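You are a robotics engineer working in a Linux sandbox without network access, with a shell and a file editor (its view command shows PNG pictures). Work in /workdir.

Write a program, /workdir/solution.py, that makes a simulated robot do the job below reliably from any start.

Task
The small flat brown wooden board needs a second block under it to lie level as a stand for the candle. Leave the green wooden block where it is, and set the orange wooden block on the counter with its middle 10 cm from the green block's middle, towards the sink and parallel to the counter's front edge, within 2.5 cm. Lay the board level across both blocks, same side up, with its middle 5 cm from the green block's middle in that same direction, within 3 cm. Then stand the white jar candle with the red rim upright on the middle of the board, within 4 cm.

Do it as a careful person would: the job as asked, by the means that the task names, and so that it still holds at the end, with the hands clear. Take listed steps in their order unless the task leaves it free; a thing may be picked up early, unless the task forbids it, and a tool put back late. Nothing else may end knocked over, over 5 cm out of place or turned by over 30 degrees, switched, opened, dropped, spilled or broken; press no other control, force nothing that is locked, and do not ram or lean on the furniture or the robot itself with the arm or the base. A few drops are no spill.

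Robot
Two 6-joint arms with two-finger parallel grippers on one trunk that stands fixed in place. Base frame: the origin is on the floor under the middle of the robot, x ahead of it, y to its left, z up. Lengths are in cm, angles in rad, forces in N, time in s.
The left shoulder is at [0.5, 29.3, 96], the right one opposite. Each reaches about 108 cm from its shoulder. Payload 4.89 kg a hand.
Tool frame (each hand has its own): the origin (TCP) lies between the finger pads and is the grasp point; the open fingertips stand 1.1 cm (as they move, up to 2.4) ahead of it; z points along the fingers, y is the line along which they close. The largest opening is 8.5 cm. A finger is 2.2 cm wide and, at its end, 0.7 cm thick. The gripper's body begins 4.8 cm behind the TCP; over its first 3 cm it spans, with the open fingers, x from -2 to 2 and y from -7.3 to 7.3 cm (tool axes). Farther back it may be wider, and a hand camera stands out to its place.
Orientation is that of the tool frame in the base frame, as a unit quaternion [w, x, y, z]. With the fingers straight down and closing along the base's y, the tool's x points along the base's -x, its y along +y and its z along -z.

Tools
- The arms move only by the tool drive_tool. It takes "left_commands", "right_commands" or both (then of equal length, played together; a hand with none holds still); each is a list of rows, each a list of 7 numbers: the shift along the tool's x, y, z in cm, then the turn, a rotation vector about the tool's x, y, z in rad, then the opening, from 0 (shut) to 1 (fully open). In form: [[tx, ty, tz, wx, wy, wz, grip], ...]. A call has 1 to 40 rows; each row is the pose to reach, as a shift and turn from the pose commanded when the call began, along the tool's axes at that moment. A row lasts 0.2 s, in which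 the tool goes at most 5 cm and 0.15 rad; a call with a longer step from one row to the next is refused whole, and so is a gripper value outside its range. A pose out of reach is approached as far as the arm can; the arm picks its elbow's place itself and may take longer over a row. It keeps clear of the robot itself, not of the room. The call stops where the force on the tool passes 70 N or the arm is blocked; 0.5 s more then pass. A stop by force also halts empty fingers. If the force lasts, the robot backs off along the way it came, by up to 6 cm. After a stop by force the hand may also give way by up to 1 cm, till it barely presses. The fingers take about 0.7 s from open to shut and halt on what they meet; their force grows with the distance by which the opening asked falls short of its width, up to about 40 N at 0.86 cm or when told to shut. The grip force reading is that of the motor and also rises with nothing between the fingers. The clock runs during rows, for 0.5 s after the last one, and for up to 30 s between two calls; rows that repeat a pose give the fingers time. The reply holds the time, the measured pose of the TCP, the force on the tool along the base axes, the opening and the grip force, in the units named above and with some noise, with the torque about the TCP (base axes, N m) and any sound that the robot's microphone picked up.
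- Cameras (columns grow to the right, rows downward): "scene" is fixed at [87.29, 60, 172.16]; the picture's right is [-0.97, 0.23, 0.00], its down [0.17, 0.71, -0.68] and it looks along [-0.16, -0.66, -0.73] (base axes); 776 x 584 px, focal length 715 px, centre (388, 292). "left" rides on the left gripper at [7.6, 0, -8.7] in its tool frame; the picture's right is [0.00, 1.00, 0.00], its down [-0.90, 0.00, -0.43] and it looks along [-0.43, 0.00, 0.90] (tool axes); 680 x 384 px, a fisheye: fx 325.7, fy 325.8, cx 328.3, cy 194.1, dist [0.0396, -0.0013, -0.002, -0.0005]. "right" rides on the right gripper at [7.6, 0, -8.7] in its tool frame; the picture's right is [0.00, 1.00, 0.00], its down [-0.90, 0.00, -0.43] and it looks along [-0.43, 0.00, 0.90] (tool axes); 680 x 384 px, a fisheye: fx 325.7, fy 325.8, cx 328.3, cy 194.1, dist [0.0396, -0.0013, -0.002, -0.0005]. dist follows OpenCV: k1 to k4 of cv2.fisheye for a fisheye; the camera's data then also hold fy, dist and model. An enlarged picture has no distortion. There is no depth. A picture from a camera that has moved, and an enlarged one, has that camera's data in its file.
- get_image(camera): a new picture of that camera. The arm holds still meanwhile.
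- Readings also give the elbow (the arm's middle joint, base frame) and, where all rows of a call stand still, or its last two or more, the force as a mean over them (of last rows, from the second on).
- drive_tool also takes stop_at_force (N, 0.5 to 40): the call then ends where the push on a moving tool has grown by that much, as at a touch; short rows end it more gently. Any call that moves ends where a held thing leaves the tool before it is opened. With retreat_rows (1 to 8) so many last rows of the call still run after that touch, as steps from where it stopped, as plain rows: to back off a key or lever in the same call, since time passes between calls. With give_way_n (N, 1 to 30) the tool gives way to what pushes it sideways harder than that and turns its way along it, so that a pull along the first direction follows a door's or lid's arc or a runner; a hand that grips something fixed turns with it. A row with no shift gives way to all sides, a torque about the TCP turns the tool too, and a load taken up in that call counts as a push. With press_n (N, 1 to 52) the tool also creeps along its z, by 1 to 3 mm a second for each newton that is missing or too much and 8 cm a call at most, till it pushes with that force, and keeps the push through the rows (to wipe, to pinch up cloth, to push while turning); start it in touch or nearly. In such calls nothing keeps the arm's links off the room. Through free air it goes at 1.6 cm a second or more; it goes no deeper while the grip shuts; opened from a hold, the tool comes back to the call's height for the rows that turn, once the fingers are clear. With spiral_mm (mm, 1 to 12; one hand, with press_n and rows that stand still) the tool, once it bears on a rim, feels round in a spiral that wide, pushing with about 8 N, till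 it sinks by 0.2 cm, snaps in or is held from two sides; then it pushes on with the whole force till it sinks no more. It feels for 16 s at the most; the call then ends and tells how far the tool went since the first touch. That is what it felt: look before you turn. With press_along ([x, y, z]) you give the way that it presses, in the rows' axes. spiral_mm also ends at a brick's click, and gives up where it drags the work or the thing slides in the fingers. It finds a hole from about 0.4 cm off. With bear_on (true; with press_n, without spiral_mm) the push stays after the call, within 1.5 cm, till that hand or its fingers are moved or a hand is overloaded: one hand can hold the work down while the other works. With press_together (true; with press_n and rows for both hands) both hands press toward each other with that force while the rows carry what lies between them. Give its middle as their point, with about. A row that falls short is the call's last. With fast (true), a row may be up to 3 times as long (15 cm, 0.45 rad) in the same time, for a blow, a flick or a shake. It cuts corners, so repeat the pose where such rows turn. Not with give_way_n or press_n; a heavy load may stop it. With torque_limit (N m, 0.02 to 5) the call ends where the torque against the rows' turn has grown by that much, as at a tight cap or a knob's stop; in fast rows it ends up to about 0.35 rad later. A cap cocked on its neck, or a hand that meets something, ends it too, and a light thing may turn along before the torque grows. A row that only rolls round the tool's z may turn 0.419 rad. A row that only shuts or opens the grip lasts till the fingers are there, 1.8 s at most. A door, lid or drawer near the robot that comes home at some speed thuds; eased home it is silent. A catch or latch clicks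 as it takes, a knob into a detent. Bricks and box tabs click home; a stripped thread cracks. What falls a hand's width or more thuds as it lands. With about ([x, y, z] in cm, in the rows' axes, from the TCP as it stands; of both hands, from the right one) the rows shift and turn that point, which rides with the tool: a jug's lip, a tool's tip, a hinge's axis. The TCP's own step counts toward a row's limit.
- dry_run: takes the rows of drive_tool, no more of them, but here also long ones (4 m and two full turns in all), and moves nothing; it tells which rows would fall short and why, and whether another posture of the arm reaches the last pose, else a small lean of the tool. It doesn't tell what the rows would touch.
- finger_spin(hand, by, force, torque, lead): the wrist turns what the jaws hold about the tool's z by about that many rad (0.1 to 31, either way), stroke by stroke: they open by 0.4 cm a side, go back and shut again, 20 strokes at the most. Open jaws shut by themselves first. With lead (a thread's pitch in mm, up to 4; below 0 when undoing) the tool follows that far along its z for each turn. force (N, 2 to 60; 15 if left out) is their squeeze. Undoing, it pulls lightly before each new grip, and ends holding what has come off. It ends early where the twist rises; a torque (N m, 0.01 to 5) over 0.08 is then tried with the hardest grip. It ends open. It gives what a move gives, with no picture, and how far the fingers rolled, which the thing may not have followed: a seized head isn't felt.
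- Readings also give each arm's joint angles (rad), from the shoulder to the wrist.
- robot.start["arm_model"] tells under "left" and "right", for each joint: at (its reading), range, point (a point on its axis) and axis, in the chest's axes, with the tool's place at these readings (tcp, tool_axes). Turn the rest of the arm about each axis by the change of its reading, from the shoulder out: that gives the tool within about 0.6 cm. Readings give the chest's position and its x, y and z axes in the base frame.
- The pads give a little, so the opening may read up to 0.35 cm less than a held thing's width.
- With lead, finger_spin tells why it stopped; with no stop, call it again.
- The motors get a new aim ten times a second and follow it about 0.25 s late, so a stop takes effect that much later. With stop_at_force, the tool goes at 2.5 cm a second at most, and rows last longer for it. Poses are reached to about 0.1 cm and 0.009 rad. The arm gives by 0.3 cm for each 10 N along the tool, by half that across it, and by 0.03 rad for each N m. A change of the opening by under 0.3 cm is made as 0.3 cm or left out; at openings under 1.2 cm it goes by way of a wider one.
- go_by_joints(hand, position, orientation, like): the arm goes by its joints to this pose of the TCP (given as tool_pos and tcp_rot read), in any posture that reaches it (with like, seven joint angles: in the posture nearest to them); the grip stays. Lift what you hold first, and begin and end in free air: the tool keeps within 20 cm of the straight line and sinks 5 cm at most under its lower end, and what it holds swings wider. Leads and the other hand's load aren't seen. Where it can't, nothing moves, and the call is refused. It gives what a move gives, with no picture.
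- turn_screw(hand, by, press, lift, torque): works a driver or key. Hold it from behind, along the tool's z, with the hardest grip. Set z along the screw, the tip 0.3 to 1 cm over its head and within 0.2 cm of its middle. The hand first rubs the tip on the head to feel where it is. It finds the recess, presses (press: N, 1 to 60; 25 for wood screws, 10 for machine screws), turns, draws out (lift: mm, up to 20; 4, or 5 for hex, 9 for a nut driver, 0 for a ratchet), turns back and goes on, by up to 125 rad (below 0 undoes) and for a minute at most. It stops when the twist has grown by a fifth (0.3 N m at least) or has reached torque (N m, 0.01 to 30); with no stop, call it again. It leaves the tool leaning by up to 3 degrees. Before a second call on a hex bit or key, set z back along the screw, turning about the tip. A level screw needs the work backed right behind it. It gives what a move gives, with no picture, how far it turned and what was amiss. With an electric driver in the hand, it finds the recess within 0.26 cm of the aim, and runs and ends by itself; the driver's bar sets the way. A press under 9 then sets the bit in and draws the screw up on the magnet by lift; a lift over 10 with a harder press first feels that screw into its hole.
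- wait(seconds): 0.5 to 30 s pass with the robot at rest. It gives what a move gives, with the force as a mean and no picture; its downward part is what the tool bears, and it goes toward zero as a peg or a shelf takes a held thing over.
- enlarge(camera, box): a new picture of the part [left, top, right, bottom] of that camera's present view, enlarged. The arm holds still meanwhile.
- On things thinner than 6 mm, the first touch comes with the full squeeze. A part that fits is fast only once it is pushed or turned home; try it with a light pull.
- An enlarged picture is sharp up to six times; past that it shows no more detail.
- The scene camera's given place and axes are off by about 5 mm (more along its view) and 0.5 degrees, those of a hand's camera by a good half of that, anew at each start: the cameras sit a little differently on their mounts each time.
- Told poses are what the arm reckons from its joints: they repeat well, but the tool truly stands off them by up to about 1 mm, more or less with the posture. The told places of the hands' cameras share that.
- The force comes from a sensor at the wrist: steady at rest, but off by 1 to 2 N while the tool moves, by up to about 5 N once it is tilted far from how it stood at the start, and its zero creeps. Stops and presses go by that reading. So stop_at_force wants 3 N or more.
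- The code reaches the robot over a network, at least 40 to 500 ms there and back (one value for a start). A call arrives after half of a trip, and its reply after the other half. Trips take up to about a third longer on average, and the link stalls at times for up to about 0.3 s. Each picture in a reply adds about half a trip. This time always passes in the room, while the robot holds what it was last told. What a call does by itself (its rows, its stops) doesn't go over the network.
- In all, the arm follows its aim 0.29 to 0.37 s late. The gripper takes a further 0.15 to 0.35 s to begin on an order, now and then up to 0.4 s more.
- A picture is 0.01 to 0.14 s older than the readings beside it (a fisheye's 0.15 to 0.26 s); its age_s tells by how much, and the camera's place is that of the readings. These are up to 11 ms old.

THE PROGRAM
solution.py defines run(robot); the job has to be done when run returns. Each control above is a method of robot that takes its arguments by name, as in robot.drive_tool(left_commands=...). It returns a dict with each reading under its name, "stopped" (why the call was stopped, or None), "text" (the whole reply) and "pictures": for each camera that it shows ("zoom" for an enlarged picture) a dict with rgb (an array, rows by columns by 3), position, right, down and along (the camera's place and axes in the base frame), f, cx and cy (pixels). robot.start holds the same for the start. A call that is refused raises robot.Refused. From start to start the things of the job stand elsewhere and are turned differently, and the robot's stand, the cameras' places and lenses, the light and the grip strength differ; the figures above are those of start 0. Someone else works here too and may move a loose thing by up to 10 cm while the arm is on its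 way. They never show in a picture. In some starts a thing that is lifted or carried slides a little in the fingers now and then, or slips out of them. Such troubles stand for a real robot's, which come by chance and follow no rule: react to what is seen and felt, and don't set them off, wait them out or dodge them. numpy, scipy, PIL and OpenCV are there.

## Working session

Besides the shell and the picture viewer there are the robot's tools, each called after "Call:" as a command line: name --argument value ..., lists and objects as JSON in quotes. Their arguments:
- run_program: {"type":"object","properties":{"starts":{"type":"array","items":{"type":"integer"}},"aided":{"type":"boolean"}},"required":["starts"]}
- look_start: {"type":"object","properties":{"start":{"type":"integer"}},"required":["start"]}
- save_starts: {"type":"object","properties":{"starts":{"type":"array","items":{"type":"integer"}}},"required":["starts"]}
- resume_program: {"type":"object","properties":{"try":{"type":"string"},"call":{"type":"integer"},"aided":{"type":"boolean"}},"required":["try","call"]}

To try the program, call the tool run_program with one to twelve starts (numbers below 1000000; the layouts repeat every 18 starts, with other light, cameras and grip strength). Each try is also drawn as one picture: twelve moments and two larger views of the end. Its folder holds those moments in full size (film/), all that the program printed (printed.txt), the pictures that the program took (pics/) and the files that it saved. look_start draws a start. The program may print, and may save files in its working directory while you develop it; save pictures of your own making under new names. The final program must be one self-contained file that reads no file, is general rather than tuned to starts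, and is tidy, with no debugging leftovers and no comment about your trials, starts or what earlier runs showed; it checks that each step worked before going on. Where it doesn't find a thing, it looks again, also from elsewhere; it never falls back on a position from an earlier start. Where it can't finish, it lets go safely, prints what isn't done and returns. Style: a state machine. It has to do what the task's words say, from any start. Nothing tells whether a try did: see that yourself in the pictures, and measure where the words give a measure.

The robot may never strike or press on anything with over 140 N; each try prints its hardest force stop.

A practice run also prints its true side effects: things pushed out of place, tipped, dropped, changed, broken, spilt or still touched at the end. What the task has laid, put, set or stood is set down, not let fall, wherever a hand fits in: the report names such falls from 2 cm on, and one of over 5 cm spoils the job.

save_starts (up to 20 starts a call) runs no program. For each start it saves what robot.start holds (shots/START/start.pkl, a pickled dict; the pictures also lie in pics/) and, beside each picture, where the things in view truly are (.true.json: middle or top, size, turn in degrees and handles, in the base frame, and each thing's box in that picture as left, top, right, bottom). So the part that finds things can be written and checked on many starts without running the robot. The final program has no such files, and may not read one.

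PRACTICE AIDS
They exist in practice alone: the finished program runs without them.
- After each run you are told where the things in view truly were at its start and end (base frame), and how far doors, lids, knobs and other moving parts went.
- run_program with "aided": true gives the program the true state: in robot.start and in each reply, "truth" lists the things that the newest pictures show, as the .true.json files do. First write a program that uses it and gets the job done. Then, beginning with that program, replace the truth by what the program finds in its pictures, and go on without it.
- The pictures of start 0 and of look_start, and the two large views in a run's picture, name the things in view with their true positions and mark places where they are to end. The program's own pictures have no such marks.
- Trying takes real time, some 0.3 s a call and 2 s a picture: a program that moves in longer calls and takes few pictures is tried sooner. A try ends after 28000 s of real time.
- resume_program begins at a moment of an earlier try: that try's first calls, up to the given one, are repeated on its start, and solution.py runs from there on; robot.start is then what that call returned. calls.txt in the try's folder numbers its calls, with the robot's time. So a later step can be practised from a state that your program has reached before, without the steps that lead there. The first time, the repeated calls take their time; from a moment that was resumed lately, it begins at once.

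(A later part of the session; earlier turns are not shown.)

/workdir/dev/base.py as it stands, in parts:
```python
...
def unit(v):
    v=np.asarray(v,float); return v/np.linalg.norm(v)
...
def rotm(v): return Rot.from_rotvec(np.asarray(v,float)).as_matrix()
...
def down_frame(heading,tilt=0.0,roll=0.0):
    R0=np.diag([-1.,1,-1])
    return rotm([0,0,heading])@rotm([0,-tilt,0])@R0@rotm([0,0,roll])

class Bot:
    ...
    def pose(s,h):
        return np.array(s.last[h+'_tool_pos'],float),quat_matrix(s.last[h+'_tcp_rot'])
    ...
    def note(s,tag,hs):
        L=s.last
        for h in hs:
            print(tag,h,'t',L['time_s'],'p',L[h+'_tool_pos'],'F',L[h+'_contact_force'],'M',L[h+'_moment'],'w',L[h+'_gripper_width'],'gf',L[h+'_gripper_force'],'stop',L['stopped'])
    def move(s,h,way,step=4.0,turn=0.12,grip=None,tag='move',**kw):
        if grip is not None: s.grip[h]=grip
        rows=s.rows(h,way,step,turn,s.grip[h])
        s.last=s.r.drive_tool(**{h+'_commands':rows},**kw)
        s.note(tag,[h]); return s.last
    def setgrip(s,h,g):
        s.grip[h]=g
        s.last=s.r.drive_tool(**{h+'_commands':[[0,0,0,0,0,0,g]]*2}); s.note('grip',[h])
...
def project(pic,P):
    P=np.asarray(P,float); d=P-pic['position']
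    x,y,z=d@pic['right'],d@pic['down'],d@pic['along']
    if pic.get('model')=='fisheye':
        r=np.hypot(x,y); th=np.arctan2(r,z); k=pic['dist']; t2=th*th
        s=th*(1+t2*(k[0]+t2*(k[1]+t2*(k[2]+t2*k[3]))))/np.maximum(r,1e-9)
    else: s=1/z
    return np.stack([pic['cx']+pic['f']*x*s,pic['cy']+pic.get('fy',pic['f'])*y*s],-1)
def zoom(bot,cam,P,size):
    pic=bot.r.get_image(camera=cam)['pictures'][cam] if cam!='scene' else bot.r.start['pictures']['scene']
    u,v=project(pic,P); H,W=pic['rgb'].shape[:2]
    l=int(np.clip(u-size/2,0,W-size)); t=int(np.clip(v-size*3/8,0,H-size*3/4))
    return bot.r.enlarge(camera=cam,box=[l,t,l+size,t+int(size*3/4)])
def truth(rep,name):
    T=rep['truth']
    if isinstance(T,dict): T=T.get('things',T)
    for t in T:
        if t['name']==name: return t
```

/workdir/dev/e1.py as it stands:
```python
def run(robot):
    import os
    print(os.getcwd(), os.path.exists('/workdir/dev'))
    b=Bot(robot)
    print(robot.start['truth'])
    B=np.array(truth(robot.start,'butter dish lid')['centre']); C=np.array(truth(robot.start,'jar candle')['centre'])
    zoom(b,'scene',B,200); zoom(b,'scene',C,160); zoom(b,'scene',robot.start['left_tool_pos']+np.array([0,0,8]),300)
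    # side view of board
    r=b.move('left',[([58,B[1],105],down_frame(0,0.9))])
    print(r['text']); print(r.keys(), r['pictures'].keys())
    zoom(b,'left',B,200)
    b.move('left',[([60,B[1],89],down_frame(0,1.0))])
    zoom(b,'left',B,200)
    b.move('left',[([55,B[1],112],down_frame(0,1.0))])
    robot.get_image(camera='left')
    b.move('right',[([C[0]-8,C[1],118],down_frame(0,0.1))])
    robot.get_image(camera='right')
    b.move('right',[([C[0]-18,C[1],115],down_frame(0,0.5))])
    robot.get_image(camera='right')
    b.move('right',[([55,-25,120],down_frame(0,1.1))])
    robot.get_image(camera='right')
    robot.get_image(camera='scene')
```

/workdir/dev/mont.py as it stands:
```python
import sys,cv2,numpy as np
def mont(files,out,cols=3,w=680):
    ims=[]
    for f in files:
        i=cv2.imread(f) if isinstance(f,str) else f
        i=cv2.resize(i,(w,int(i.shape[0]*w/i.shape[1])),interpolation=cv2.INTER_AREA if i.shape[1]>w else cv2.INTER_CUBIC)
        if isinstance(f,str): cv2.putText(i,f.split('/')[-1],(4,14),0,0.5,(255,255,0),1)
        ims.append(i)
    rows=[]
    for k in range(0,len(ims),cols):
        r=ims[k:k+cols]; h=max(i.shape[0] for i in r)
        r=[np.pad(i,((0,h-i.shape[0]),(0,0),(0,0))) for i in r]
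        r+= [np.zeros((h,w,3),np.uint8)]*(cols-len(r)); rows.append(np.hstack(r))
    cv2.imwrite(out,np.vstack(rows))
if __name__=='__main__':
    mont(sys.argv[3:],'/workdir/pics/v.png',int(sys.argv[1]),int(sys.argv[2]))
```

View /workdir/pics/v.png

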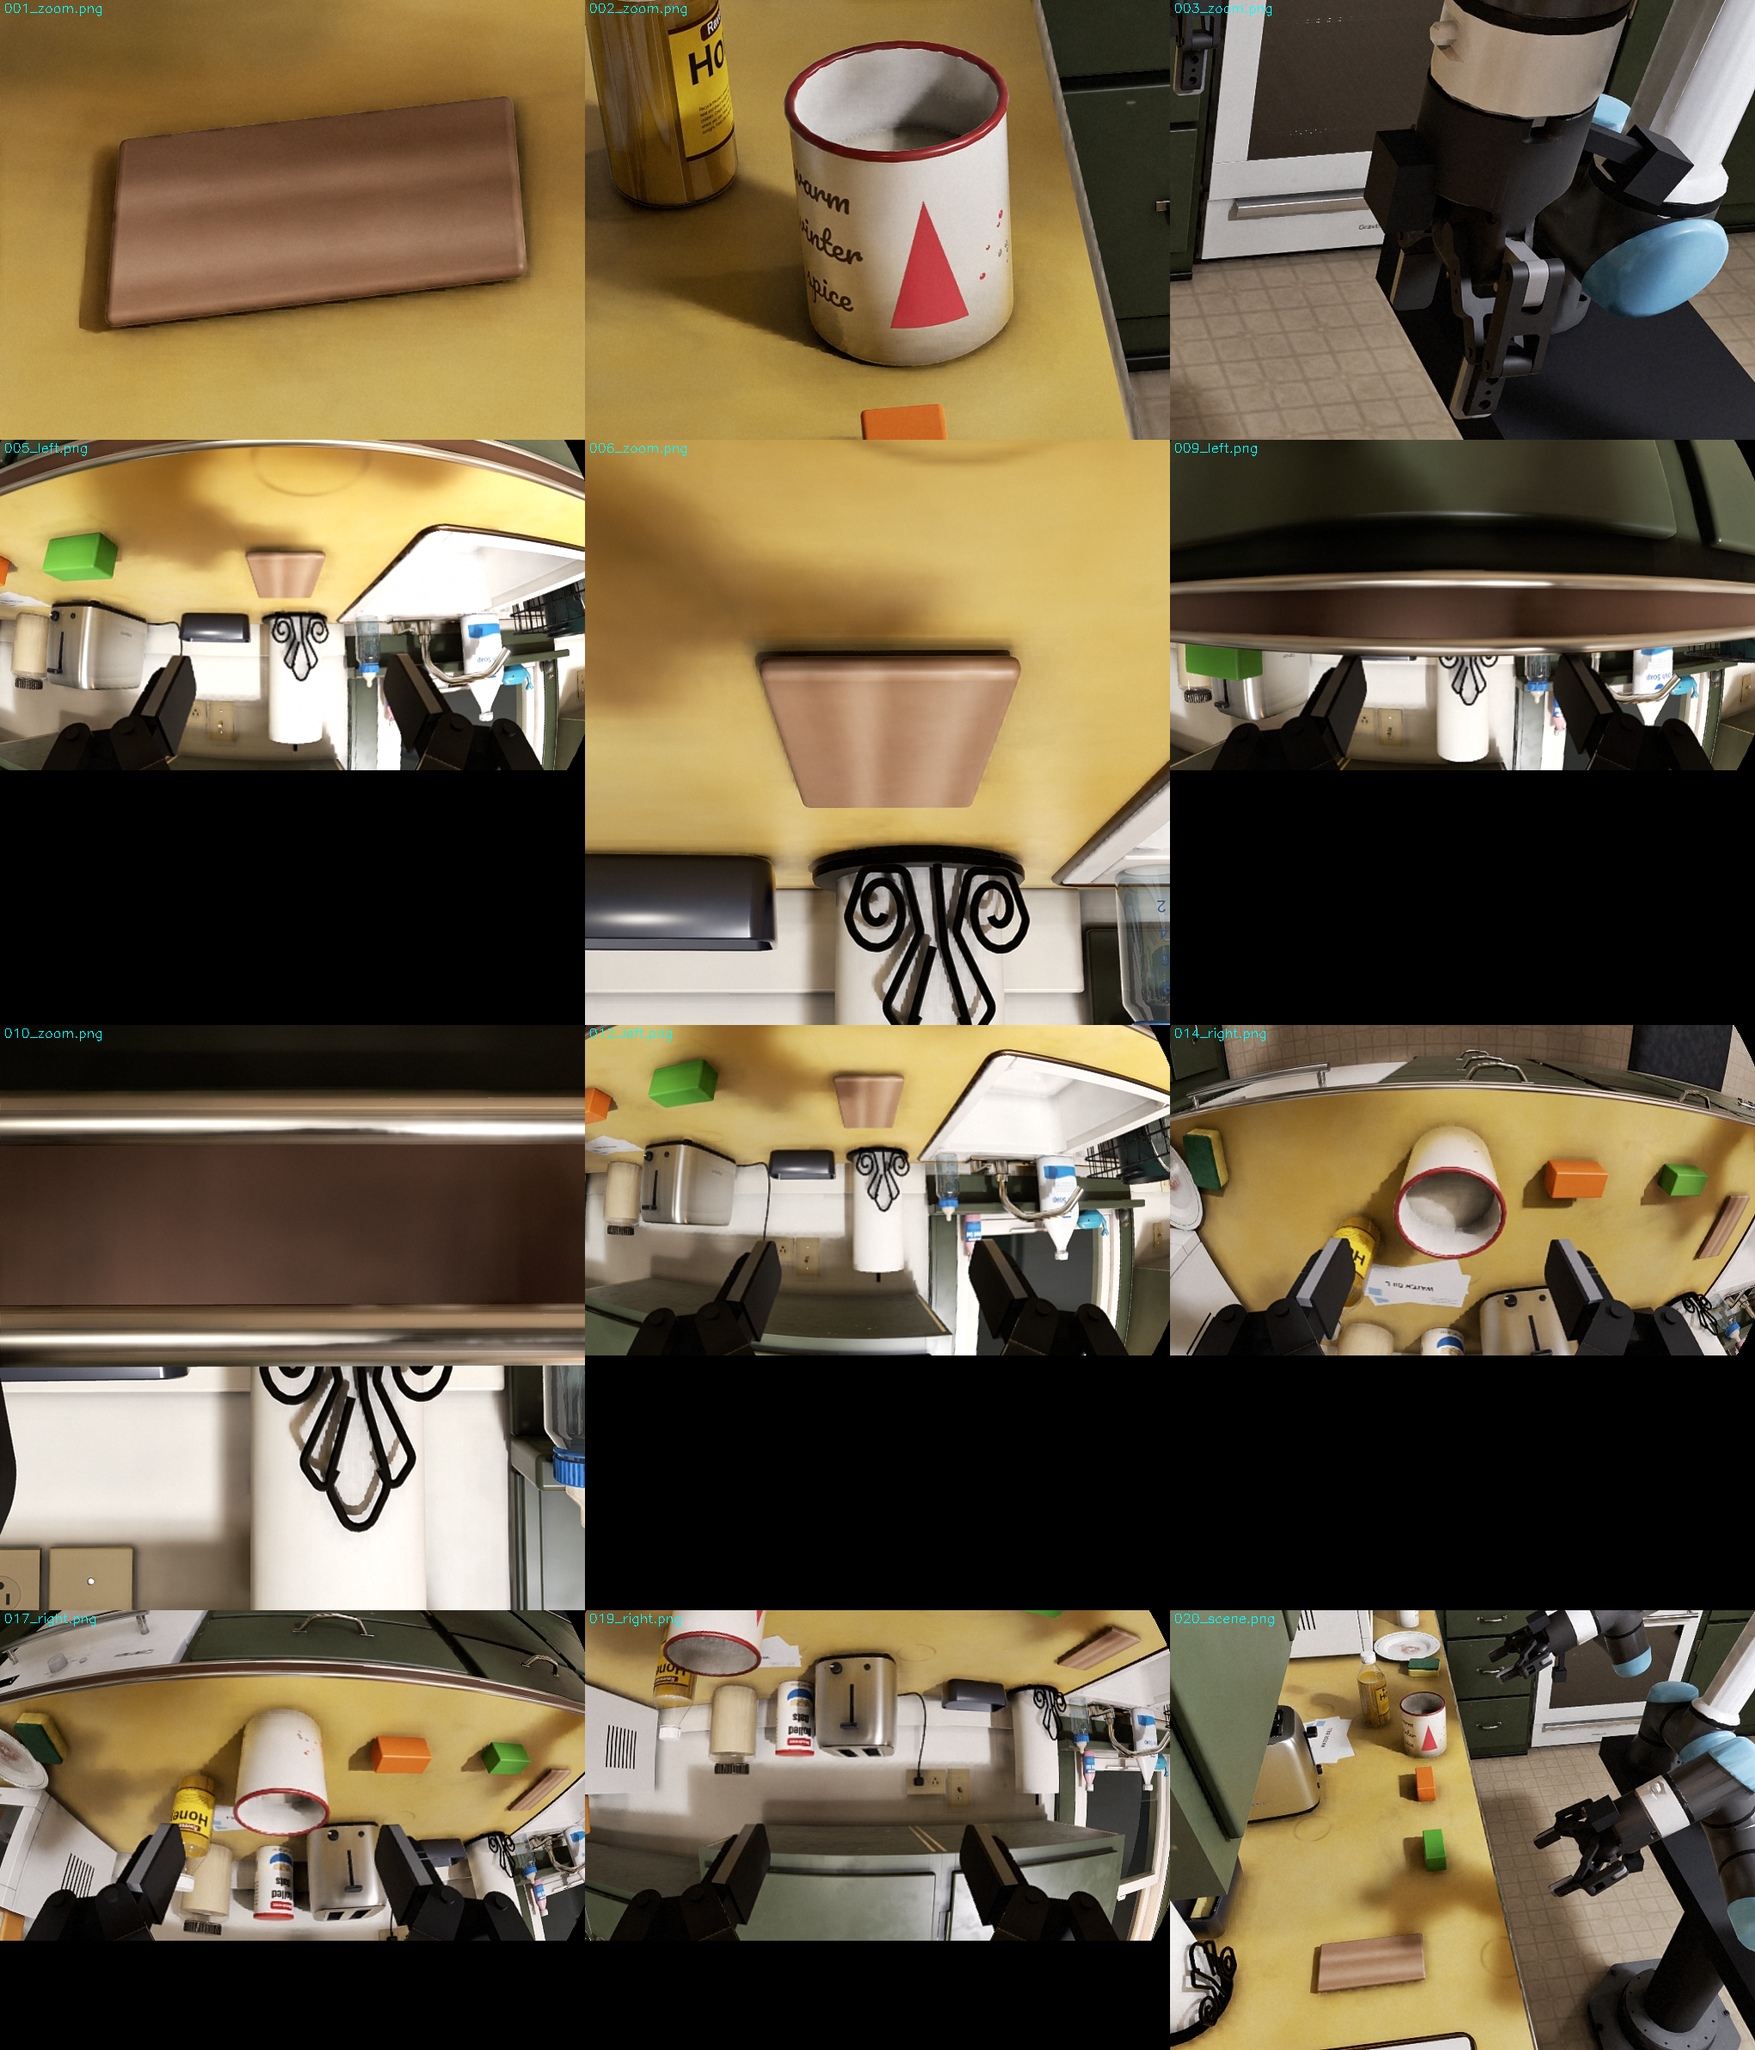

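```bash
cd /workdir; cat >> dev/base.py <<'E'
def rays(pic,uv):
    uv=np.asarray(uv,float); x=(uv[...,0]-pic['cx'])/pic['f']; y=(uv[...,1]-pic['cy'])/pic.get('fy',pic['f'])
    if pic.get('model')=='fisheye':
        r=np.maximum(np.hypot(x,y),1e-9); th=r.copy(); k=pic['dist']
        for _ in range(8):
            t2=th*th; th=r/(1+t2*(k[0]+t2*(k[1]+t2*(k[2]+t2*k[3]))))
        x,y,z=x*np.sin(th)/r,y*np.sin(th)/r,np.cos(th)
    else: z=np.ones_like(x)
    d=x[...,None]*pic['right']+y[...,None]*pic['down']+z[...,None]*pic['along']
    return d/np.linalg.norm(d,axis=-1,keepdims=True)
def on_plane(pic,uv,z):
    d=rays(pic,uv); return pic['position']+d*((z-pic['position'][2])/d[...,2])[...,None]
E
cat > dev/util.py <<'E'
import json,pickle,cv2,numpy as np
def start(s): return pickle.load(open(f'/workdir/shots/{s}/start.pkl','rb'))
def things(s):
    seen={}
    for c in ['scene','left','right']:
        for t in json.load(open(f'/workdir/shots/{s}/pics/000_{c}.true.json'))['things']: seen.setdefault(t['name'],t)
    return seen
def loadpic(path):
    path=path.rsplit('.',1)[0]
    d=json.load(open(path+'.json'))
    d={k:(np.array(v) if isinstance(v,list) else v) for k,v in d.items()}
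    d['rgb']=cv2.imread(path+'.png')[...,::-1].copy(); return d
def tri(L):
    A=np.zeros((3,3));b=np.zeros(3)
    for o,d in L:
        M=np.eye(3)-np.outer(d,d);A+=M;b+=M@o
    p=np.linalg.solve(A,b); return p.round(1),[round(float(np.linalg.norm(np.cross(p-o,d))),1) for o,d in L]
E
cd dev; python3 - <<'E'
from base import *; from util import *
def R(s,u,v):
    p=start(s)['pictures']['scene']; off=np.array(things(s)['toaster counter']['top']); off[2]=0
    return p['position']-off,rays(p,[u,v])
print('cab corner',tri([R(0,86,443),R(6,88,143),R(2,86,255),R(1,103,376)]))
print('door corner',tri([R(0,98,365),R(6,128,95),R(2,108,210),R(1,100,287)]))
ims=[]
for s in [0,2,4,6,12,17]:
    p=start(s)['pictures']['scene']; off=np.array(things(s)['toaster counter']['top'])
    X,Y=np.meshgrid(np.arange(-30,45,.2),np.arange(-70,80,.2))
    uv=project(p,np.stack([X+off[0],Y+off[1],X*0+91],-1)).astype(np.float32)
    im=cv2.remap(p['rgb'],uv[...,0],uv[...,1],cv2.INTER_LINEAR)[...,::-1].copy()
    for x in range(-30,45,10): cv2.putText(im,str(x),(int((x+30)*5),12),0,.35,(255,255,0)); im[::4,int((x+30)*5)]=255
    for y in range(-70,80,10): cv2.putText(im,str(y),(0,int((y+70)*5)),0,.35,(255,255,0)); im[int((y+70)*5),::4]=255
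    ims.append(im)
cv2.imwrite('/workdir/pics/v.png',np.hstack(ims))
for s in range(18):
    T=things(s); off=np.array(T['toaster counter']['top']); 
    p=start(s)['pictures']['scene']; hsv=cv2.cvtColor(p['rgb'],cv2.COLOR_RGB2HSV)
    m=((hsv[...,0]>40)&(hsv[...,0]<65)&(hsv[...,1]>130)&(hsv[...,2]>50)).astype(np.uint8)
    n,l,st,ce=cv2.connectedComponentsWithStats(m)
    G=[on_plane(p,ce[i],93.) for i in np.argsort(-st[:,4])[1:4]]
    G=[g for g in G if 55<g[0]<110 and -50<g[1]<30][0]
    print(s,off[:2],'green',G[:2].round(1),(G-off)[:2].round(1),*[(np.array(T[k]['centre'])-off)[:2].round(1) for k in ['building brick','butter dish lid','jar candle']])
E
```

```text
cab corner (array([ 10.8,  49.8, 130.1]), [0.9, 0.7, 0.2, 0.4])
door corner (array([  9.3,  46. , 133.4]), [0.9, 0.6, 0.1, 0.5])
0 [ 91. -20.] green [ 88.5 -13.2] [-2.5  6.8] [-16.5  -5.5] [-0.1 33.9] [ -1.3 -24.7]
1 [ 86. -20.] green [78.1 -9.4] [-7.9 10.6] [-18.   14.8] [-9.9 44.2] [ -7.2 -16.3]
2 [ 86. -20.] green [100.9 -11.9] [14.9  8.1] [ -6.7 -17.1] [-11.6  45.3] [ 3.7 -3.3]
3 [ 86. -15.] green [76.1  0.7] [-9.9 15.7] [-5.6  3.6] [ 9.1 34.2] [ -1.1 -16.8]
4 [ 86. -20.] green [ 88.8 -21.8] [ 2.8 -1.8] [-19.5  17.9] [ 8.1 42.5] [-11.3 -19.1]
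5 [ 86. -15.] green [ 82.7 -11.8] [-3.3  3.2] [-13.3  27.5] [-5.2 45. ] [-11.  -23.1]
6 [ 86. -10.] green [89.2  6.7] [ 3.2 16.7] [-12.6   0.3] [11.8 41.2] [ 5.1 -2.7]
7 [ 81. -15.] green [69.6 -3.6] [-11.4  11.4] [-10.   -9.1] [ 2.4 35.1] [-11.3 -26.6]
8 [ 86. -20.] green [80.  -5.6] [-6.  14.4] [ 6.9 12.4] [-4.7 38.9] [-11.2   0.5]
9 [ 86. -10.] green [83.7 -7. ] [-2.3  3. ] [-15.4  17. ] [ 9.7 40.7] [ -8.7 -14.1]
10 [ 81. -20.] green [ 87.6 -10.5] [6.6 9.5] [-15.2 -14.1] [-2.  45.5] [ 1.2 -2.3]
11 [ 81. -15.] green [ 78.6 -19. ] [-2.4 -4. ] [ 9.8 10.3] [-5.6 39.8] [-13.6 -26.6]
12 [ 81. -15.] green [ 74.2 -15.7] [-6.8 -0.7] [-16.1   1.1] [ 0.9 45.3] [-15.8 -17.6]
13 [ 86. -15.] green [91.1 -9.6] [5.1 5.4] [-19.  21.] [ 6.2 26.4] [-12.2  -7. ]
14 [ 86. -20.] green [91.  1.] [ 5. 21.] [-11.6  19.2] [-0.6 45.7] [-16.   -9.1]
15 [ 86. -10.] green [85.  -0.7] [-1.   9.3] [-14.2   8.5] [-3.8 40.4] [-11.6  -5.3]
16 [ 81. -15.] green [73.6  2.4] [-7.4 17.4] [ 3.7 10.2] [-0.3 39.4] [ -8.9 -15.6]
17 [ 81. -20.] green [89.1 -8.1] [ 8.1 11.9] [-10.9   2.2] [-9.5 44.1] [-14.6 -20. ]
```

View /workdir/pics/v.png

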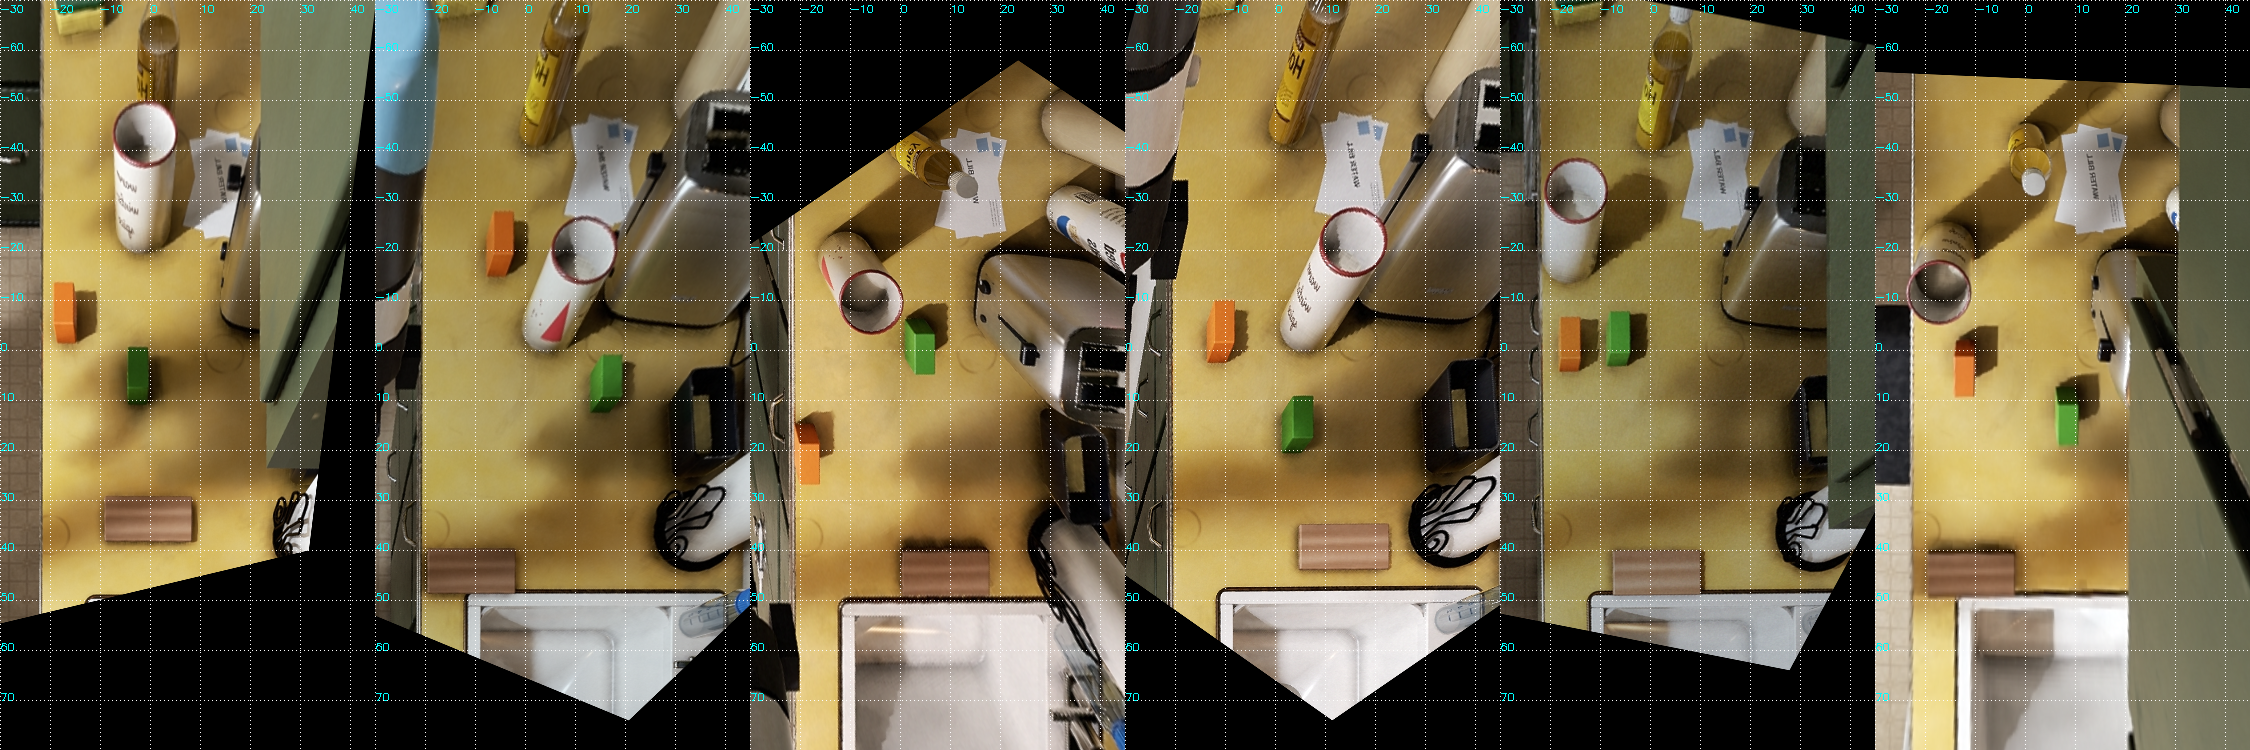

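```bash
cd /workdir; cat >> dev/base.py <<'E'
UP=np.array([0.,0,1])
def wrap(a): return (a+math.pi)%(2*math.pi)-math.pi
class Arm:
    def __init__(s,start,hand):
        m=start['arm_model'][hand]; k=[0,1,3,4,5,6]
        s.o=np.array(start['chest position'],float)
        s.at=np.array(m['at'])[k]; s.range=np.array(m['range'])[k]
        s.P=np.array(m['point'])[k]+s.o; s.A=np.array([unit(m['axis'][i]) for i in k])
        s.tcp=np.array(m['tcp'])+s.o; s.R=Rot.from_matrix(np.array(m['tool_axes']).T).as_matrix()
        P,A=s.P,s.A; n=A[1]; flat=lambda v:v-n*(v@n)
        s.upper=np.linalg.norm(flat(P[2]-P[1])); s.fore=np.linalg.norm(flat(P[3]-P[2]))
        s.link=np.linalg.norm(flat(P[5]-P[3])); s.side=(P[5]-P[0])@n; s.length=np.linalg.norm(s.tcp-P[5])
        s.pan=A[0][2]; s.swing=A[4]@np.cross(n,UP); s.roll=A[5]@s.R[:,2]
    def fk(s,q):
        R=np.eye(3); t=np.zeros(3); pts=[]
        for i in range(6):
            pts.append(R@s.P[i]+t)
            Ri=rotm(s.A[i]*(q[i]-s.at[i])); t=R@(s.P[i]-Ri@s.P[i])+t; R=R@Ri
        return R@s.tcp+t,R@s.R,np.array(pts)
    def ik(s,p,R,flip=False):
        z=R[:,2]; w=p-s.length*z-s.P[0]; r=math.hypot(w[0],w[1])
        if r<=abs(s.side): return None
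        th=math.atan2(w[1],w[0])-math.asin(s.side/r)
        u=np.array([math.cos(th),math.sin(th),0]); n=np.array([-u[1],u[0],0])
        d=np.cross(z,n); sd=np.linalg.norm(d)
        if sd<1e-3: return None
        d=d/sd*(-1 if flip else 1)
        a,b=w@u-s.link*(d@u),w[2]-s.link*d[2]
        c=(a*a+b*b-s.upper**2-s.fore**2)/(2*s.upper*s.fore)
        if abs(c)>1: return None
        e=math.acos(c); l=math.atan2(a,b)-math.atan2(s.fore*math.sin(e),s.upper+s.fore*c)
        w1=l+e+math.atan2(d[2],d@u); w1=s.range[3].mean()+wrap(w1-s.range[3].mean())
        side=np.cross(n,d)
        w2=math.pi/2+s.swing*math.atan2(z@n,z@side)
        w3=s.roll*math.atan2(d@R[:,1],-d@R[:,0])
        return np.array([th*s.pan,l,e,w1,wrap(w2),w3])
E
cd dev; python3 - <<'E'
from base import *; from util import *
st=start(0); rng=np.random.default_rng(0)
for h in ['left','right']:
    A=Arm(st,h); print(A.upper,A.fore,A.link,A.side,A.length,A.pan,A.swing,A.roll)
    for i in range(6):
        q=np.array([rng.uniform(-.5,.5),rng.uniform(0,1),rng.uniform(.3,2),rng.uniform(0,3),rng.uniform(-2.5,2.5),rng.uniform(-3,3)])
        p,R,_=A.fk(q); print(q.round(2),(A.ik(p,R,q[4]<0)-q).round(3))
E
```

```text
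42.501808551007095 39.19959562162648 14.14257537520406 -13.407812501804141 14.200007042251764 -1.0 0.9999995000259188 -0.9999999999999925
[0.14 0.27 0.37 0.05 1.57 2.48] [ 0.001 -0.39   0.655  0.265 -0.001  0.001]
[ 0.11  0.73  1.22  2.81  1.58 -2.98] [-0.001  0.215 -0.133  0.082 -0.001 -0.001]
[0.36 0.03 1.54 0.53 1.82 0.25] [-0.066 -0.27   0.275  0.014  0.057 -0.035]
[-0.2   0.42  0.35  0.37  0.85  0.88] [ 0.126 -0.312  0.639  0.435 -0.042  0.16 ]
[0.12 0.38 2.   2.94 0.93 0.9 ] [ 0.106  0.243 -0.047  0.257  0.059  0.107]
[ 0.19  0.39  0.53  2.16  0.13 -1.14] [0.185 0.097 0.003 0.291 0.181 0.195]
42.504404412639865 39.207306494271094 14.142083085599975 13.4006867431902 14.199999999999989 1.0 -0.9999999199988784 1.0
[-0.01  0.89  1.89  1.07  0.36 -1.07] [ 0.212 -0.054 -0.084 -0.32  -0.207 -0.187]
[ 0.09  0.34  0.97  2.67 -1.36  0.74] [ 0.046 -0.259  0.372  0.111  0.045 -0.01 ]
[-0.42  0.83  1.64  0.72  1.88 -2.65] [-0.069 -0.248  0.293  0.04   0.068  0.013]
[-0.16  0.15  1.07  2.39 -1.35 -2.69] [ 0.058 -0.235  0.244  0.003  0.053 -0.023]
[-0.1   0.2   0.45  1.74 -1.01  1.03] [ 0.173 -0.18   0.185 -0.058  0.151 -0.106]
[-0.3   0.94  0.92  0.32  0.65  2.56] [ 0.119 -0.143  0.16   0.022 -0.119  0.006]
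```

```bash
cd /workdir/dev; python3 - <<'E'
t=open('base.py').read()
t=t.replace("        P,A=s.P,s.A; n=A[1];","        P,A=s.P,s.A; P[5]=P[4]+A[4]*((P[5]-P[4])@A[4]); n=A[1];")
open('base.py','w').write(t)
E
python3 - <<'E'
from base import *; from util import *
st=start(0); rng=np.random.default_rng(0)
for h in ['left','right']:
    A=Arm(st,h); print(A.upper,A.fore,A.link,A.side,A.length,A.pan,A.swing,A.roll)
    for i in range(4):
        q=np.array([rng.uniform(-.5,.5),rng.uniform(0,1),rng.uniform(.3,2),rng.uniform(0,3),rng.uniform(-2.5,2.5),rng.uniform(-3,3)])
        p,R,_=A.fk(q); print(q.round(2),(A.ik(p,R,q[4]<0)-q).round(3))
L,Rr=Arm(st,'left'),Arm(st,'right')
G={}
for s in range(18):
    T=things(s); p=start(s)['pictures']['scene']; hsv=cv2.cvtColor(p['rgb'],cv2.COLOR_RGB2HSV)
    m=((hsv[...,0]>40)&(hsv[...,0]<65)&(hsv[...,1]>130)&(hsv[...,2]>50)).astype(np.uint8)
    n,l,st_,ce=cv2.connectedComponentsWithStats(m)
    g=[on_plane(p,ce[i],93.) for i in np.argsort(-st_[:,4])[1:4]]
    g=[g for g in g if 55<g[0]<110 and -50<g[1]<30][0]
    def ok(A,p,R,flip=False):
        q=A.ik(np.array(p,float),R,flip); return q is not None and q[2]>0.3
    out=[]
    for A in (L,Rr):
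        # candle: min tilt
        best=None
        for a in range(0,70,5):
            for hd in range(-180,180,10):
                R=down_frame(math.radians(hd),math.radians(a))
                for sg in (1,-1):
                    if ok(A,np.array([g[0],g[1]+5,108])+sg*5.2*R[:,1],R): best=(a,hd,sg);break
                if best: break
            if best: break
        # block: min tilt about long... closing along x
        bb=None
        for a in range(0,50,5):
            if any(ok(A,[g[0],g[1]+10,93.5],down_frame(hd,math.radians(a))) for hd in (math.pi/2,-math.pi/2)): bb=a;break
        bd=None
        for hd in [0,-10,10,-20,20,-30,30]:
            R=down_frame(math.radians(hd),math.radians(80),math.pi/2)
            if ok(A,np.array([g[0],g[1]+5,98])-7.2*R[:,2],R,True): bd=hd;break
        out.append((best,bb,bd))
    print(s,g[:2].round(0),out)
E
```

```text
42.501808551007095 39.19959562162648 10.000616537334162 -13.398791732236754 24.20001461268239 -1.0 0.9999995000259188 -0.9999999999999925
[0.14 0.27 0.37 0.05 1.57 2.48] [ 0. -0.  0.  0.  0.  0.]
[ 0.11  0.73  1.22  2.81  1.58 -2.98] [ 0.  0.  0.  0.  0. -0.]
[0.36 0.03 1.54 0.53 1.82 0.25] [-0. -0.  0.  0.  0. -0.]
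[-0.2   0.42  0.35  0.37  0.85  0.88] [-0. -0.  0.  0.  0.  0.]
42.504404412639865 39.207306494271094 9.995924871759742 13.396249711820277 24.20400285303675 1.0 -0.9999999199988784 1.0
[0.12 0.38 2.   2.94 0.93 0.9 ] [ 0. -0.  0.  0.  0.  0.]
[ 0.19  0.39  0.53  2.16  0.13 -1.14] [-0.    -0.     0.001  0.     0.    -0.   ]
[-0.01  0.89  1.89  1.07  0.36 -1.07] [-0. -0.  0.  0.  0.  0.]
[ 0.09  0.34  0.97  2.67 -1.36  0.74] [-0. -0.  0.  0. -0.  0.]
0 [ 88. -13.] [((25, -60, -1), 25, 0), ((5, -40, -1), 15, 0)]
1 [78. -9.] [((0, -180, -1), 0, 0), ((0, -180, 1), 0, 0)]
2 [101. -12.] [((60, -50, -1), None, -10), ((40, -10, -1), None, 0)]
3 [76.  1.] [((0, -180, 1), 0, 0), ((0, -180, 1), 0, 0)]
4 [ 89. -22.] [((40, -70, -1), None, -10), ((0, -120, -1), 0, 0)]
5 [ 83. -12.] [((15, -100, -1), 0, 0), ((0, -180, 1), 0, 0)]
6 [89.  7.] [((5, -100, -1), 0, 0), ((35, -10, -1), None, 0)]
7 [70. -4.] [((0, -180, 1), 0, 0), ((0, -180, 1), 0, 0)]
8 [80. -6.] [((0, -180, -1), 0, 0), ((0, -180, 1), 0, 0)]
9 [84. -7.] [((10, -100, -1), 0, 0), ((0, -100, -1), 5, 0)]
10 [ 88. -10.] [((20, -70, -1), 20, 0), ((10, -50, -1), 15, 0)]
11 [ 79. -19.] [((15, -90, -1), 0, 0), ((0, -180, 1), 0, 0)]
12 [ 74. -16.] [((0, -180, -1), 0, 0), ((0, -180, 1), 0, 0)]
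13 [ 91. -10.] [((30, -70, -1), 35, 0), ((20, -30, -1), 35, 0)]
14 [91.  1.] [((15, -70, -1), 15, 0), ((30, -10, -1), None, 0)]
15 [85. -1.] [((0, -140, -1), 0, 0), ((15, -30, -1), 25, 0)]
16 [74.  2.] [((0, -180, 1), 0, 0), ((0, -180, 1), 0, 0)]
17 [89. -8.] [((20, -60, -1), 20, 0), ((15, -30, -1), 30, 0)]
```

```bash
cd /workdir; cat > dev/e2.py <<'E'
def tr(b,name,cam='scene'):
    r=b.r.get_image(camera=cam); t=truth(r,name); print('   TRUE',t); return t
def run(robot):
    b=Bot(robot)
    B=np.array(truth(robot.start,'butter dish lid')['centre']); C=np.array(truth(robot.start,'jar candle')['centre'])
    edge=truth(robot.start,'toaster counter')['top'][0]-21.5
    L=Arm(robot.start,'left'); Rr=Arm(robot.start,'right')
    R=down_frame(0,0.2)
    b.move('left',[([B[0]-1,B[1],110],R),([B[0]-1,B[1],96],R)],grip=0.55)
    robot.get_image(camera='left')
    b.move('left',[([B[0]-1,B[1],92],R)],stop_at_force=5,step=0.5)
    p,_=b.pose('left')
    b.move('left',[(p+[-3,-1,0],R),(p+[edge+3.7-B[0],-1,0],R)],step=1.2,press_n=10,press_along=list(R.T@[0,0,-1]))
    tr(b,'butter dish lid')
    p,_=b.pose('left')
    b.move('left',[(p+[0,0,15],R)])
    t=tr(b,'butter dish lid','left')
    # candle
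    R=down_frame(0,0.7)
    G=np.array([C[0],C[1]+5.15,101.5])
    b.move('right',[(G+[0,0,12],R)],grip=0.5)
    robot.get_image(camera='right')
    b.move('right',[(G,R)],step=1.5,stop_at_force=10)
    b.setgrip('right',0)
    tr(b,'jar candle'); zoom(b,'scene',G,200)
    b.move('right',[(G+[0,0,3],R)],step=0.5)
    b.last=robot.wait(seconds=1); b.note('wait',['right'])
    tr(b,'jar candle'); zoom(b,'scene',G,200)
    b.move('right',[(G+[10,10,3],R),(G+[0,0,3],R)],step=2)
    tr(b,'jar candle')
    b.move('right',[(G-[0,0,1],R)],step=0.4,stop_at_force=12)
    tr(b,'jar candle')
    b.setgrip('right',0.5)
    b.move('right',[(G+[0,0,12],R)])
    tr(b,'jar candle')
    # flip
    b.move('left',[([42,15,112],down_frame(0,0.5))])
    R=down_frame(0,math.pi/2,math.pi/2); P=np.array([48,19.,105])
    q=L.ik(P,R,True); print(q)
    qq=Rot.from_matrix(R).as_quat()
    try:
        b.last=robot.go_by_joints(hand='left',position=list(P),orientation=[qq[3],*qq[:3]],like=[q[0],q[1],0,*q[2:]])
        print(b.last['text'])
    except robot.Refused as e: print('refused',e)
    robot.get_image(camera='scene')
E
cat dev/base.py dev/e2.py > solution.py
```

```text
(no output)
```

Call:
run_program --starts '[7]' --aided true

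```text
start 7: the program ran to its end; ended at 43 s after 27 calls; force stops 0; side effects: none; picture: runs/003_start7/film.png
truly, at the start (base frame, cm): building brick middle [71.0, -24.1, 93.0], turned -90.0 degrees; toaster counter top [81.0, -15.0, 91.0], turned -90.0 degrees; butter dish lid middle [83.4, 20.1, 91.6], turned 0.0 degrees; jar candle middle [69.7, -41.6, 97.2], turned 161.0 degrees; building brick middle [70.8, -3.0, 93.0], turned -90.0 degrees
truly, at the end (base frame, cm): building brick middle [71.0, -24.1, 93.0], turned -90.0 degrees; toaster counter top [81.0, -15.0, 91.0], turned -90.0 degrees; butter dish lid middle [64.8, 19.5, 91.6], turned 0.0 degrees; jar candle middle [69.2, -41.1, 97.2], turned 156.0 degrees; honey bottle middle [82.0, -56.5, 100.5], turned -90.0 degrees; toaster browning dial middle [95.0, -30.7, 94.8], turned to 100.0 degrees (shut 0.0, open 250.0); toaster cancel button middle [94.8, -24.7, 94.8], slid to -0.0 (shut 0.0, open 0.2); building brick middle [70.8, -3.0, 93.0], turned -90.0 degrees; envelope middle [95.0, -49.0, 91.0], its own corners [[87.7, -40.5, 91.0], [92.6, -59.9, 91.0], [102.3, -57.5, 91.0], [97.4, -38.1, 91.0]], 100% lying open; envelope middle [95.5, -48.5, 91.1], its own corners [[92.1, -37.9, 91.0], [89.0, -57.6, 91.0], [98.9, -59.2, 91.0], [102.0, -39.4, 91.1]], 100% lying open; toaster lever middle [104.6, -26.7, 103.7], slid to -0.0 (shut 0.0, open 7.6); toaster middle [107.7, -26.4, 100.5], turned -84.0 degrees; utensil drawer middle [84.1, -33.6, 74.4], slid to 0.0 (shut 0.0, open 45.0)
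truly, parts that move: cutlery drawer slides from 0 (shut) to 450 (open) mm: 0 at the start, 0 to 0 on the way, 0 at the end; sink tap turns from 0 (shut) to 70 (open) degrees: 0 at the start, 0 to 0 on the way, 0 at the end; toaster browning dial turns from 0 (shut) to 250 (open) degrees: 100 at the start, 100 to 100 on the way, 100 at the end; toaster cancel button slides from 0 (shut) to 2 (open) mm: -0 at the start, -0 to -0 on the way, -0 at the end; toaster lever slides from 0 (shut) to 76 (open) mm: -0 at the start, -0 to -0 on the way, -0 at the end; utensil drawer slides from 0 (shut) to 450 (open) mm: 0 at the start, 0 to 0 on the way, 0 at the end
5.3, 0.8] M [0.46, 0.63, 0.46] w 1.16 gf 20.2 stop None
   TRUE {'name': 'jar candle', 'centre': [69.2, -41.2, 97.3], 'size': [10.8, 10.8, 12.5], 'yaw': 156.0, 'tilt': 0, 'foot_top_z': [91.0, 103.5]}
move right t 23.6 p [69.71, -36.36, 104.44] F [5.7, -3.7, -6.7] M [0.59, 0.51, 0.4] w 1.16 gf 21.0 stop None
wait right t 25.2 p [69.71, -36.36, 104.43] F [5.8, -3.7, -6.6] M [0.6, 0.52, 0.4] w 1.16 gf 20.2 stop None
   TRUE {'name': 'jar candle', 'centre': [69.2, -41.1, 100.3], 'size': [10.8, 10.8, 12.5], 'yaw': 157.0, 'tilt': 1, 'foot_top_z': [93.9, 106.6]}
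move right t 29.5 p [69.68, -36.44, 104.49] F [6.2, -3.3, -6.5] M [0.53, 0.57, 0.36] w 1.16 gf 20.6 stop None
   TRUE {'name': 'jar candle', 'centre': [69.1, -41.2, 100.2], 'size': [10.8, 10.8, 12.5], 'yaw': 157.0, 'tilt': 0, 'foot_top_z': [94.0, 106.5]}
move right t 32.4 p [69.64, -36.4, 101.51] F [5.6, -3.8, -3.1] M [0.58, 0.52, 0.41] w 1.16 gf 20.5 stop stopped in row 10 (right hand): the force on the tool changed by as much as was asked; the commanded pose now lies on the row's line, as far along as the tool got
   TRUE {'name': 'jar candle', 'centre': [69.1, -41.1, 97.3], 'size': [10.8, 10.8, 12.5], 'yaw': 157.0, 'tilt': 0, 'foot_top_z': [91.0, 103.6]}
grip right t 34.3 p [69.66, -36.43, 101.51] F [5.4, -3.9, -0.3] M [0.35, 0.58, 0.43] w 4.24 gf 0.1 stop None
move right t 35.6 p [69.63, -36.44, 113.48] F [5.7, -4.3, -1.0] M [0.4, 0.54, 0.44] w 4.24 gf 0.0 stop None
   TRUE {'name': 'jar candle', 'centre': [69.2, -41.1, 97.2], 'size': [10.8, 10.8, 12.5], 'yaw': 156.0, 'tilt': 0, 'foot_top_z': [91.0, 103.5]}
move left t 37.8 p [42.02, 14.98, 112.03] F [0.9, 0.7, 0.0] M [-0.05, 0.1, -0.08] w 4.72 gf 0.1 stop None
[ 0.43211047 -0.13897247  2.33994558  0.63017678 -2.00290685  1.57079633]
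time_s: 42.9
left_tool_pos: [47.98, 19.01, 105.0]
left_tcp_rot: [0.5, 0.501, 0.499, 0.5]
left_contact_force: [-1.8, 0.3, 0.1]
left_moment: [0.07, -0.06, -0.09]
left_gripper_width: 4.72
left_gripper_force: 0.1
left_joint angles: [0.431, -0.141, 0.0, 2.342, 0.632, -1.998, 1.569]
left_elbow: [0.29, 43.78, 138.1]
right_tool_pos: [69.65, -36.44, 113.53]
right_tcp_rot: [0.342, 0.003, 0.94, -0.001]
right_contact_force: [5.3, -3.3, -0.2]
right_moment: [0.27, 0.57, 0.35]
right_gripper_width: 4.24
right_gripper_force: 0.1
right_joint angles: [-0.162, 0.042, 0.0, 1.861, 2.594, 1.473, -0.119]
right_elbow: [7.9, -41.59, 138.48]
chest position: [-0.01, -0.03, 96.0]
chest axes: [[1.0, 0.0, 0.0001], [0.0, 1.0, 0.0], [-0.0001, 0.0, 1.0]]
```

```bash
cd /workdir; head -22 runs/003_start7/printed.txt; cat runs/003_start7/calls.txt | tr '\n' ';';python3 dev/mont.py 3 600 $(ls runs/003_start7/pics/*.png | grep -v '/000_' | sed -n '1p;3p;4p;6p;8p;$p')
```

```text
move left t 3.5 p [82.45, 20.2, 96.03] F [0.1, -0.1, 0.1] M [0.03, 0.0, 0.0] w 4.72 gf 0.0 stop None
move left t 5.4 p [82.4, 20.08, 94.55] F [0.7, 0.2, 1.2] M [-0.04, 0.1, -0.02] w 4.72 gf 0.0 stop stopped in row 5 (left hand): the force on the tool changed by as much as was asked; the commanded pose now lies on the row's line, as far along as the tool got
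move left t 9.7 p [62.4, 19.09, 94.57] F [5.6, 0.7, 9.4] M [-0.24, -0.07, 0.06] w 4.8 gf 1.0 stop None
   TRUE {'name': 'butter dish lid', 'centre': [64.8, 19.5, 91.6], 'size': [17.4, 8.9, 1.3], 'yaw': 0.0, 'tilt': 0, 'foot_top_z': [91.0, 92.3]}
move left t 11.4 p [62.29, 19.06, 109.06] F [0.1, 0.9, -1.0] M [-0.12, -0.03, -0.05] w 4.72 gf 0.0 stop None
   TRUE {'name': 'butter dish lid', 'centre': [64.8, 19.5, 91.6], 'size': [17.4, 8.9, 1.3], 'yaw': 0.0, 'tilt': 0, 'foot_top_z': [91.0, 92.3]}
move right t 13.5 p [69.65, -36.46, 113.59] F [5.6, -4.0, -0.5] M [0.36, 0.57, 0.43] w 4.32 gf 0.1 stop None
move right t 19.2 p [69.79, -36.48, 101.47] F [6.2, -4.1, -0.9] M [0.38, 0.61, 0.45] w 4.32 gf 0.1 stop None
grip right t 21.2 p [69.79, -36.52, 101.5] F [5.9, -5.3, 0.8] M [0.46, 0.63, 0.46] w 1.16 gf 20.2 stop None
   TRUE {'name': 'jar candle', 'centre': [69.2, -41.2, 97.3], 'size': [10.8, 10.8, 12.5], 'yaw': 156.0, 'tilt': 0, 'foot_top_z': [91.0, 103.5]}
move right t 23.6 p [69.71, -36.36, 104.44] F [5.7, -3.7, -6.7] M [0.59, 0.51, 0.4] w 1.16 gf 21.0 stop None
wait right t 25.2 p [69.71, -36.36, 104.43] F [5.8, -3.7, -6.6] M [0.6, 0.52, 0.4] w 1.16 gf 20.2 stop None
   TRUE {'name': 'jar candle', 'centre': [69.2, -41.1, 100.3], 'size': [10.8, 10.8, 12.5], 'yaw': 157.0, 'tilt': 1, 'foot_top_z': [93.9, 106.6]}
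move right t 29.5 p [69.68, -36.44, 104.49] F [6.2, -3.3, -6.5] M [0.53, 0.57, 0.36] w 1.16 gf 20.6 stop None
   TRUE {'name': 'jar candle', 'centre': [69.1, -41.2, 100.2], 'size': [10.8, 10.8, 12.5], 'yaw': 157.0, 'tilt': 0, 'foot_top_z': [94.0, 106.5]}
move right t 32.4 p [69.64, -36.4, 101.51] F [5.6, -3.8, -3.1] M [0.58, 0.52, 0.41] w 1.16 gf 20.5 stop stopped in row 10 (right hand): the force on the tool changed by as much as was asked; the commanded pose now lies on the row's line, as far along as the tool got
   TRUE {'name': 'jar candle', 'centre': [69.1, -41.1, 97.3], 'size': [10.8, 10.8, 12.5], 'yaw': 157.0, 'tilt': 0, 'foot_top_z': [91.0, 103.6]}
grip right t 34.3 p [69.66, -36.43, 101.51] F [5.4, -3.9, -0.3] M [0.35, 0.58, 0.43] w 4.24 gf 0.1 stop None
move right t 35.6 p [69.63, -36.44, 113.48] F [5.7, -4.3, -1.0] M [0.4, 0.54, 0.44] w 4.24 gf 0.0 stop None
   TRUE {'name': 'jar candle', 'centre': [69.2, -41.1, 97.2], 'size': [10.8, 10.8, 12.5], 'yaw': 156.0, 'tilt': 0, 'foot_top_z': [91.0, 103.5]}
move left t 37.8 p [42.02, 14.98, 112.03] F [0.9, 0.7, 0.0] M [-0.05, 0.1, -0.08] w 4.72 gf 0.1 stop None
[ 0.43211047 -0.13897247  2.33994558  0.63017678 -2.00290685  1.57079633]
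1 3.5 s drive_tool;2 3.6 s get_image;3 5.4 s drive_tool;4 9.7 s drive_tool;5 9.8 s get_image;6 11.4 s drive_tool;7 11.5 s get_image;8 13.5 s drive_tool;9 13.6 s get_image;10 19.2 s drive_tool;11 21.2 s drive_tool;12 21.3 s get_image;13 21.4 s enlarge;14 23.6 s drive_tool;15 25.2 s wait;16 25.3 s get_image;17 25.5 s enlarge;18 29.5 s drive_tool;19 29.6 s get_image;20 32.4 s drive_tool;21 32.5 s get_image;22 34.3 s drive_tool;23 35.6 s drive_tool;24 35.7 s get_image;25 37.8 s drive_tool;26 42.9 s go_by_joints;27 43.0 s get_image;
```

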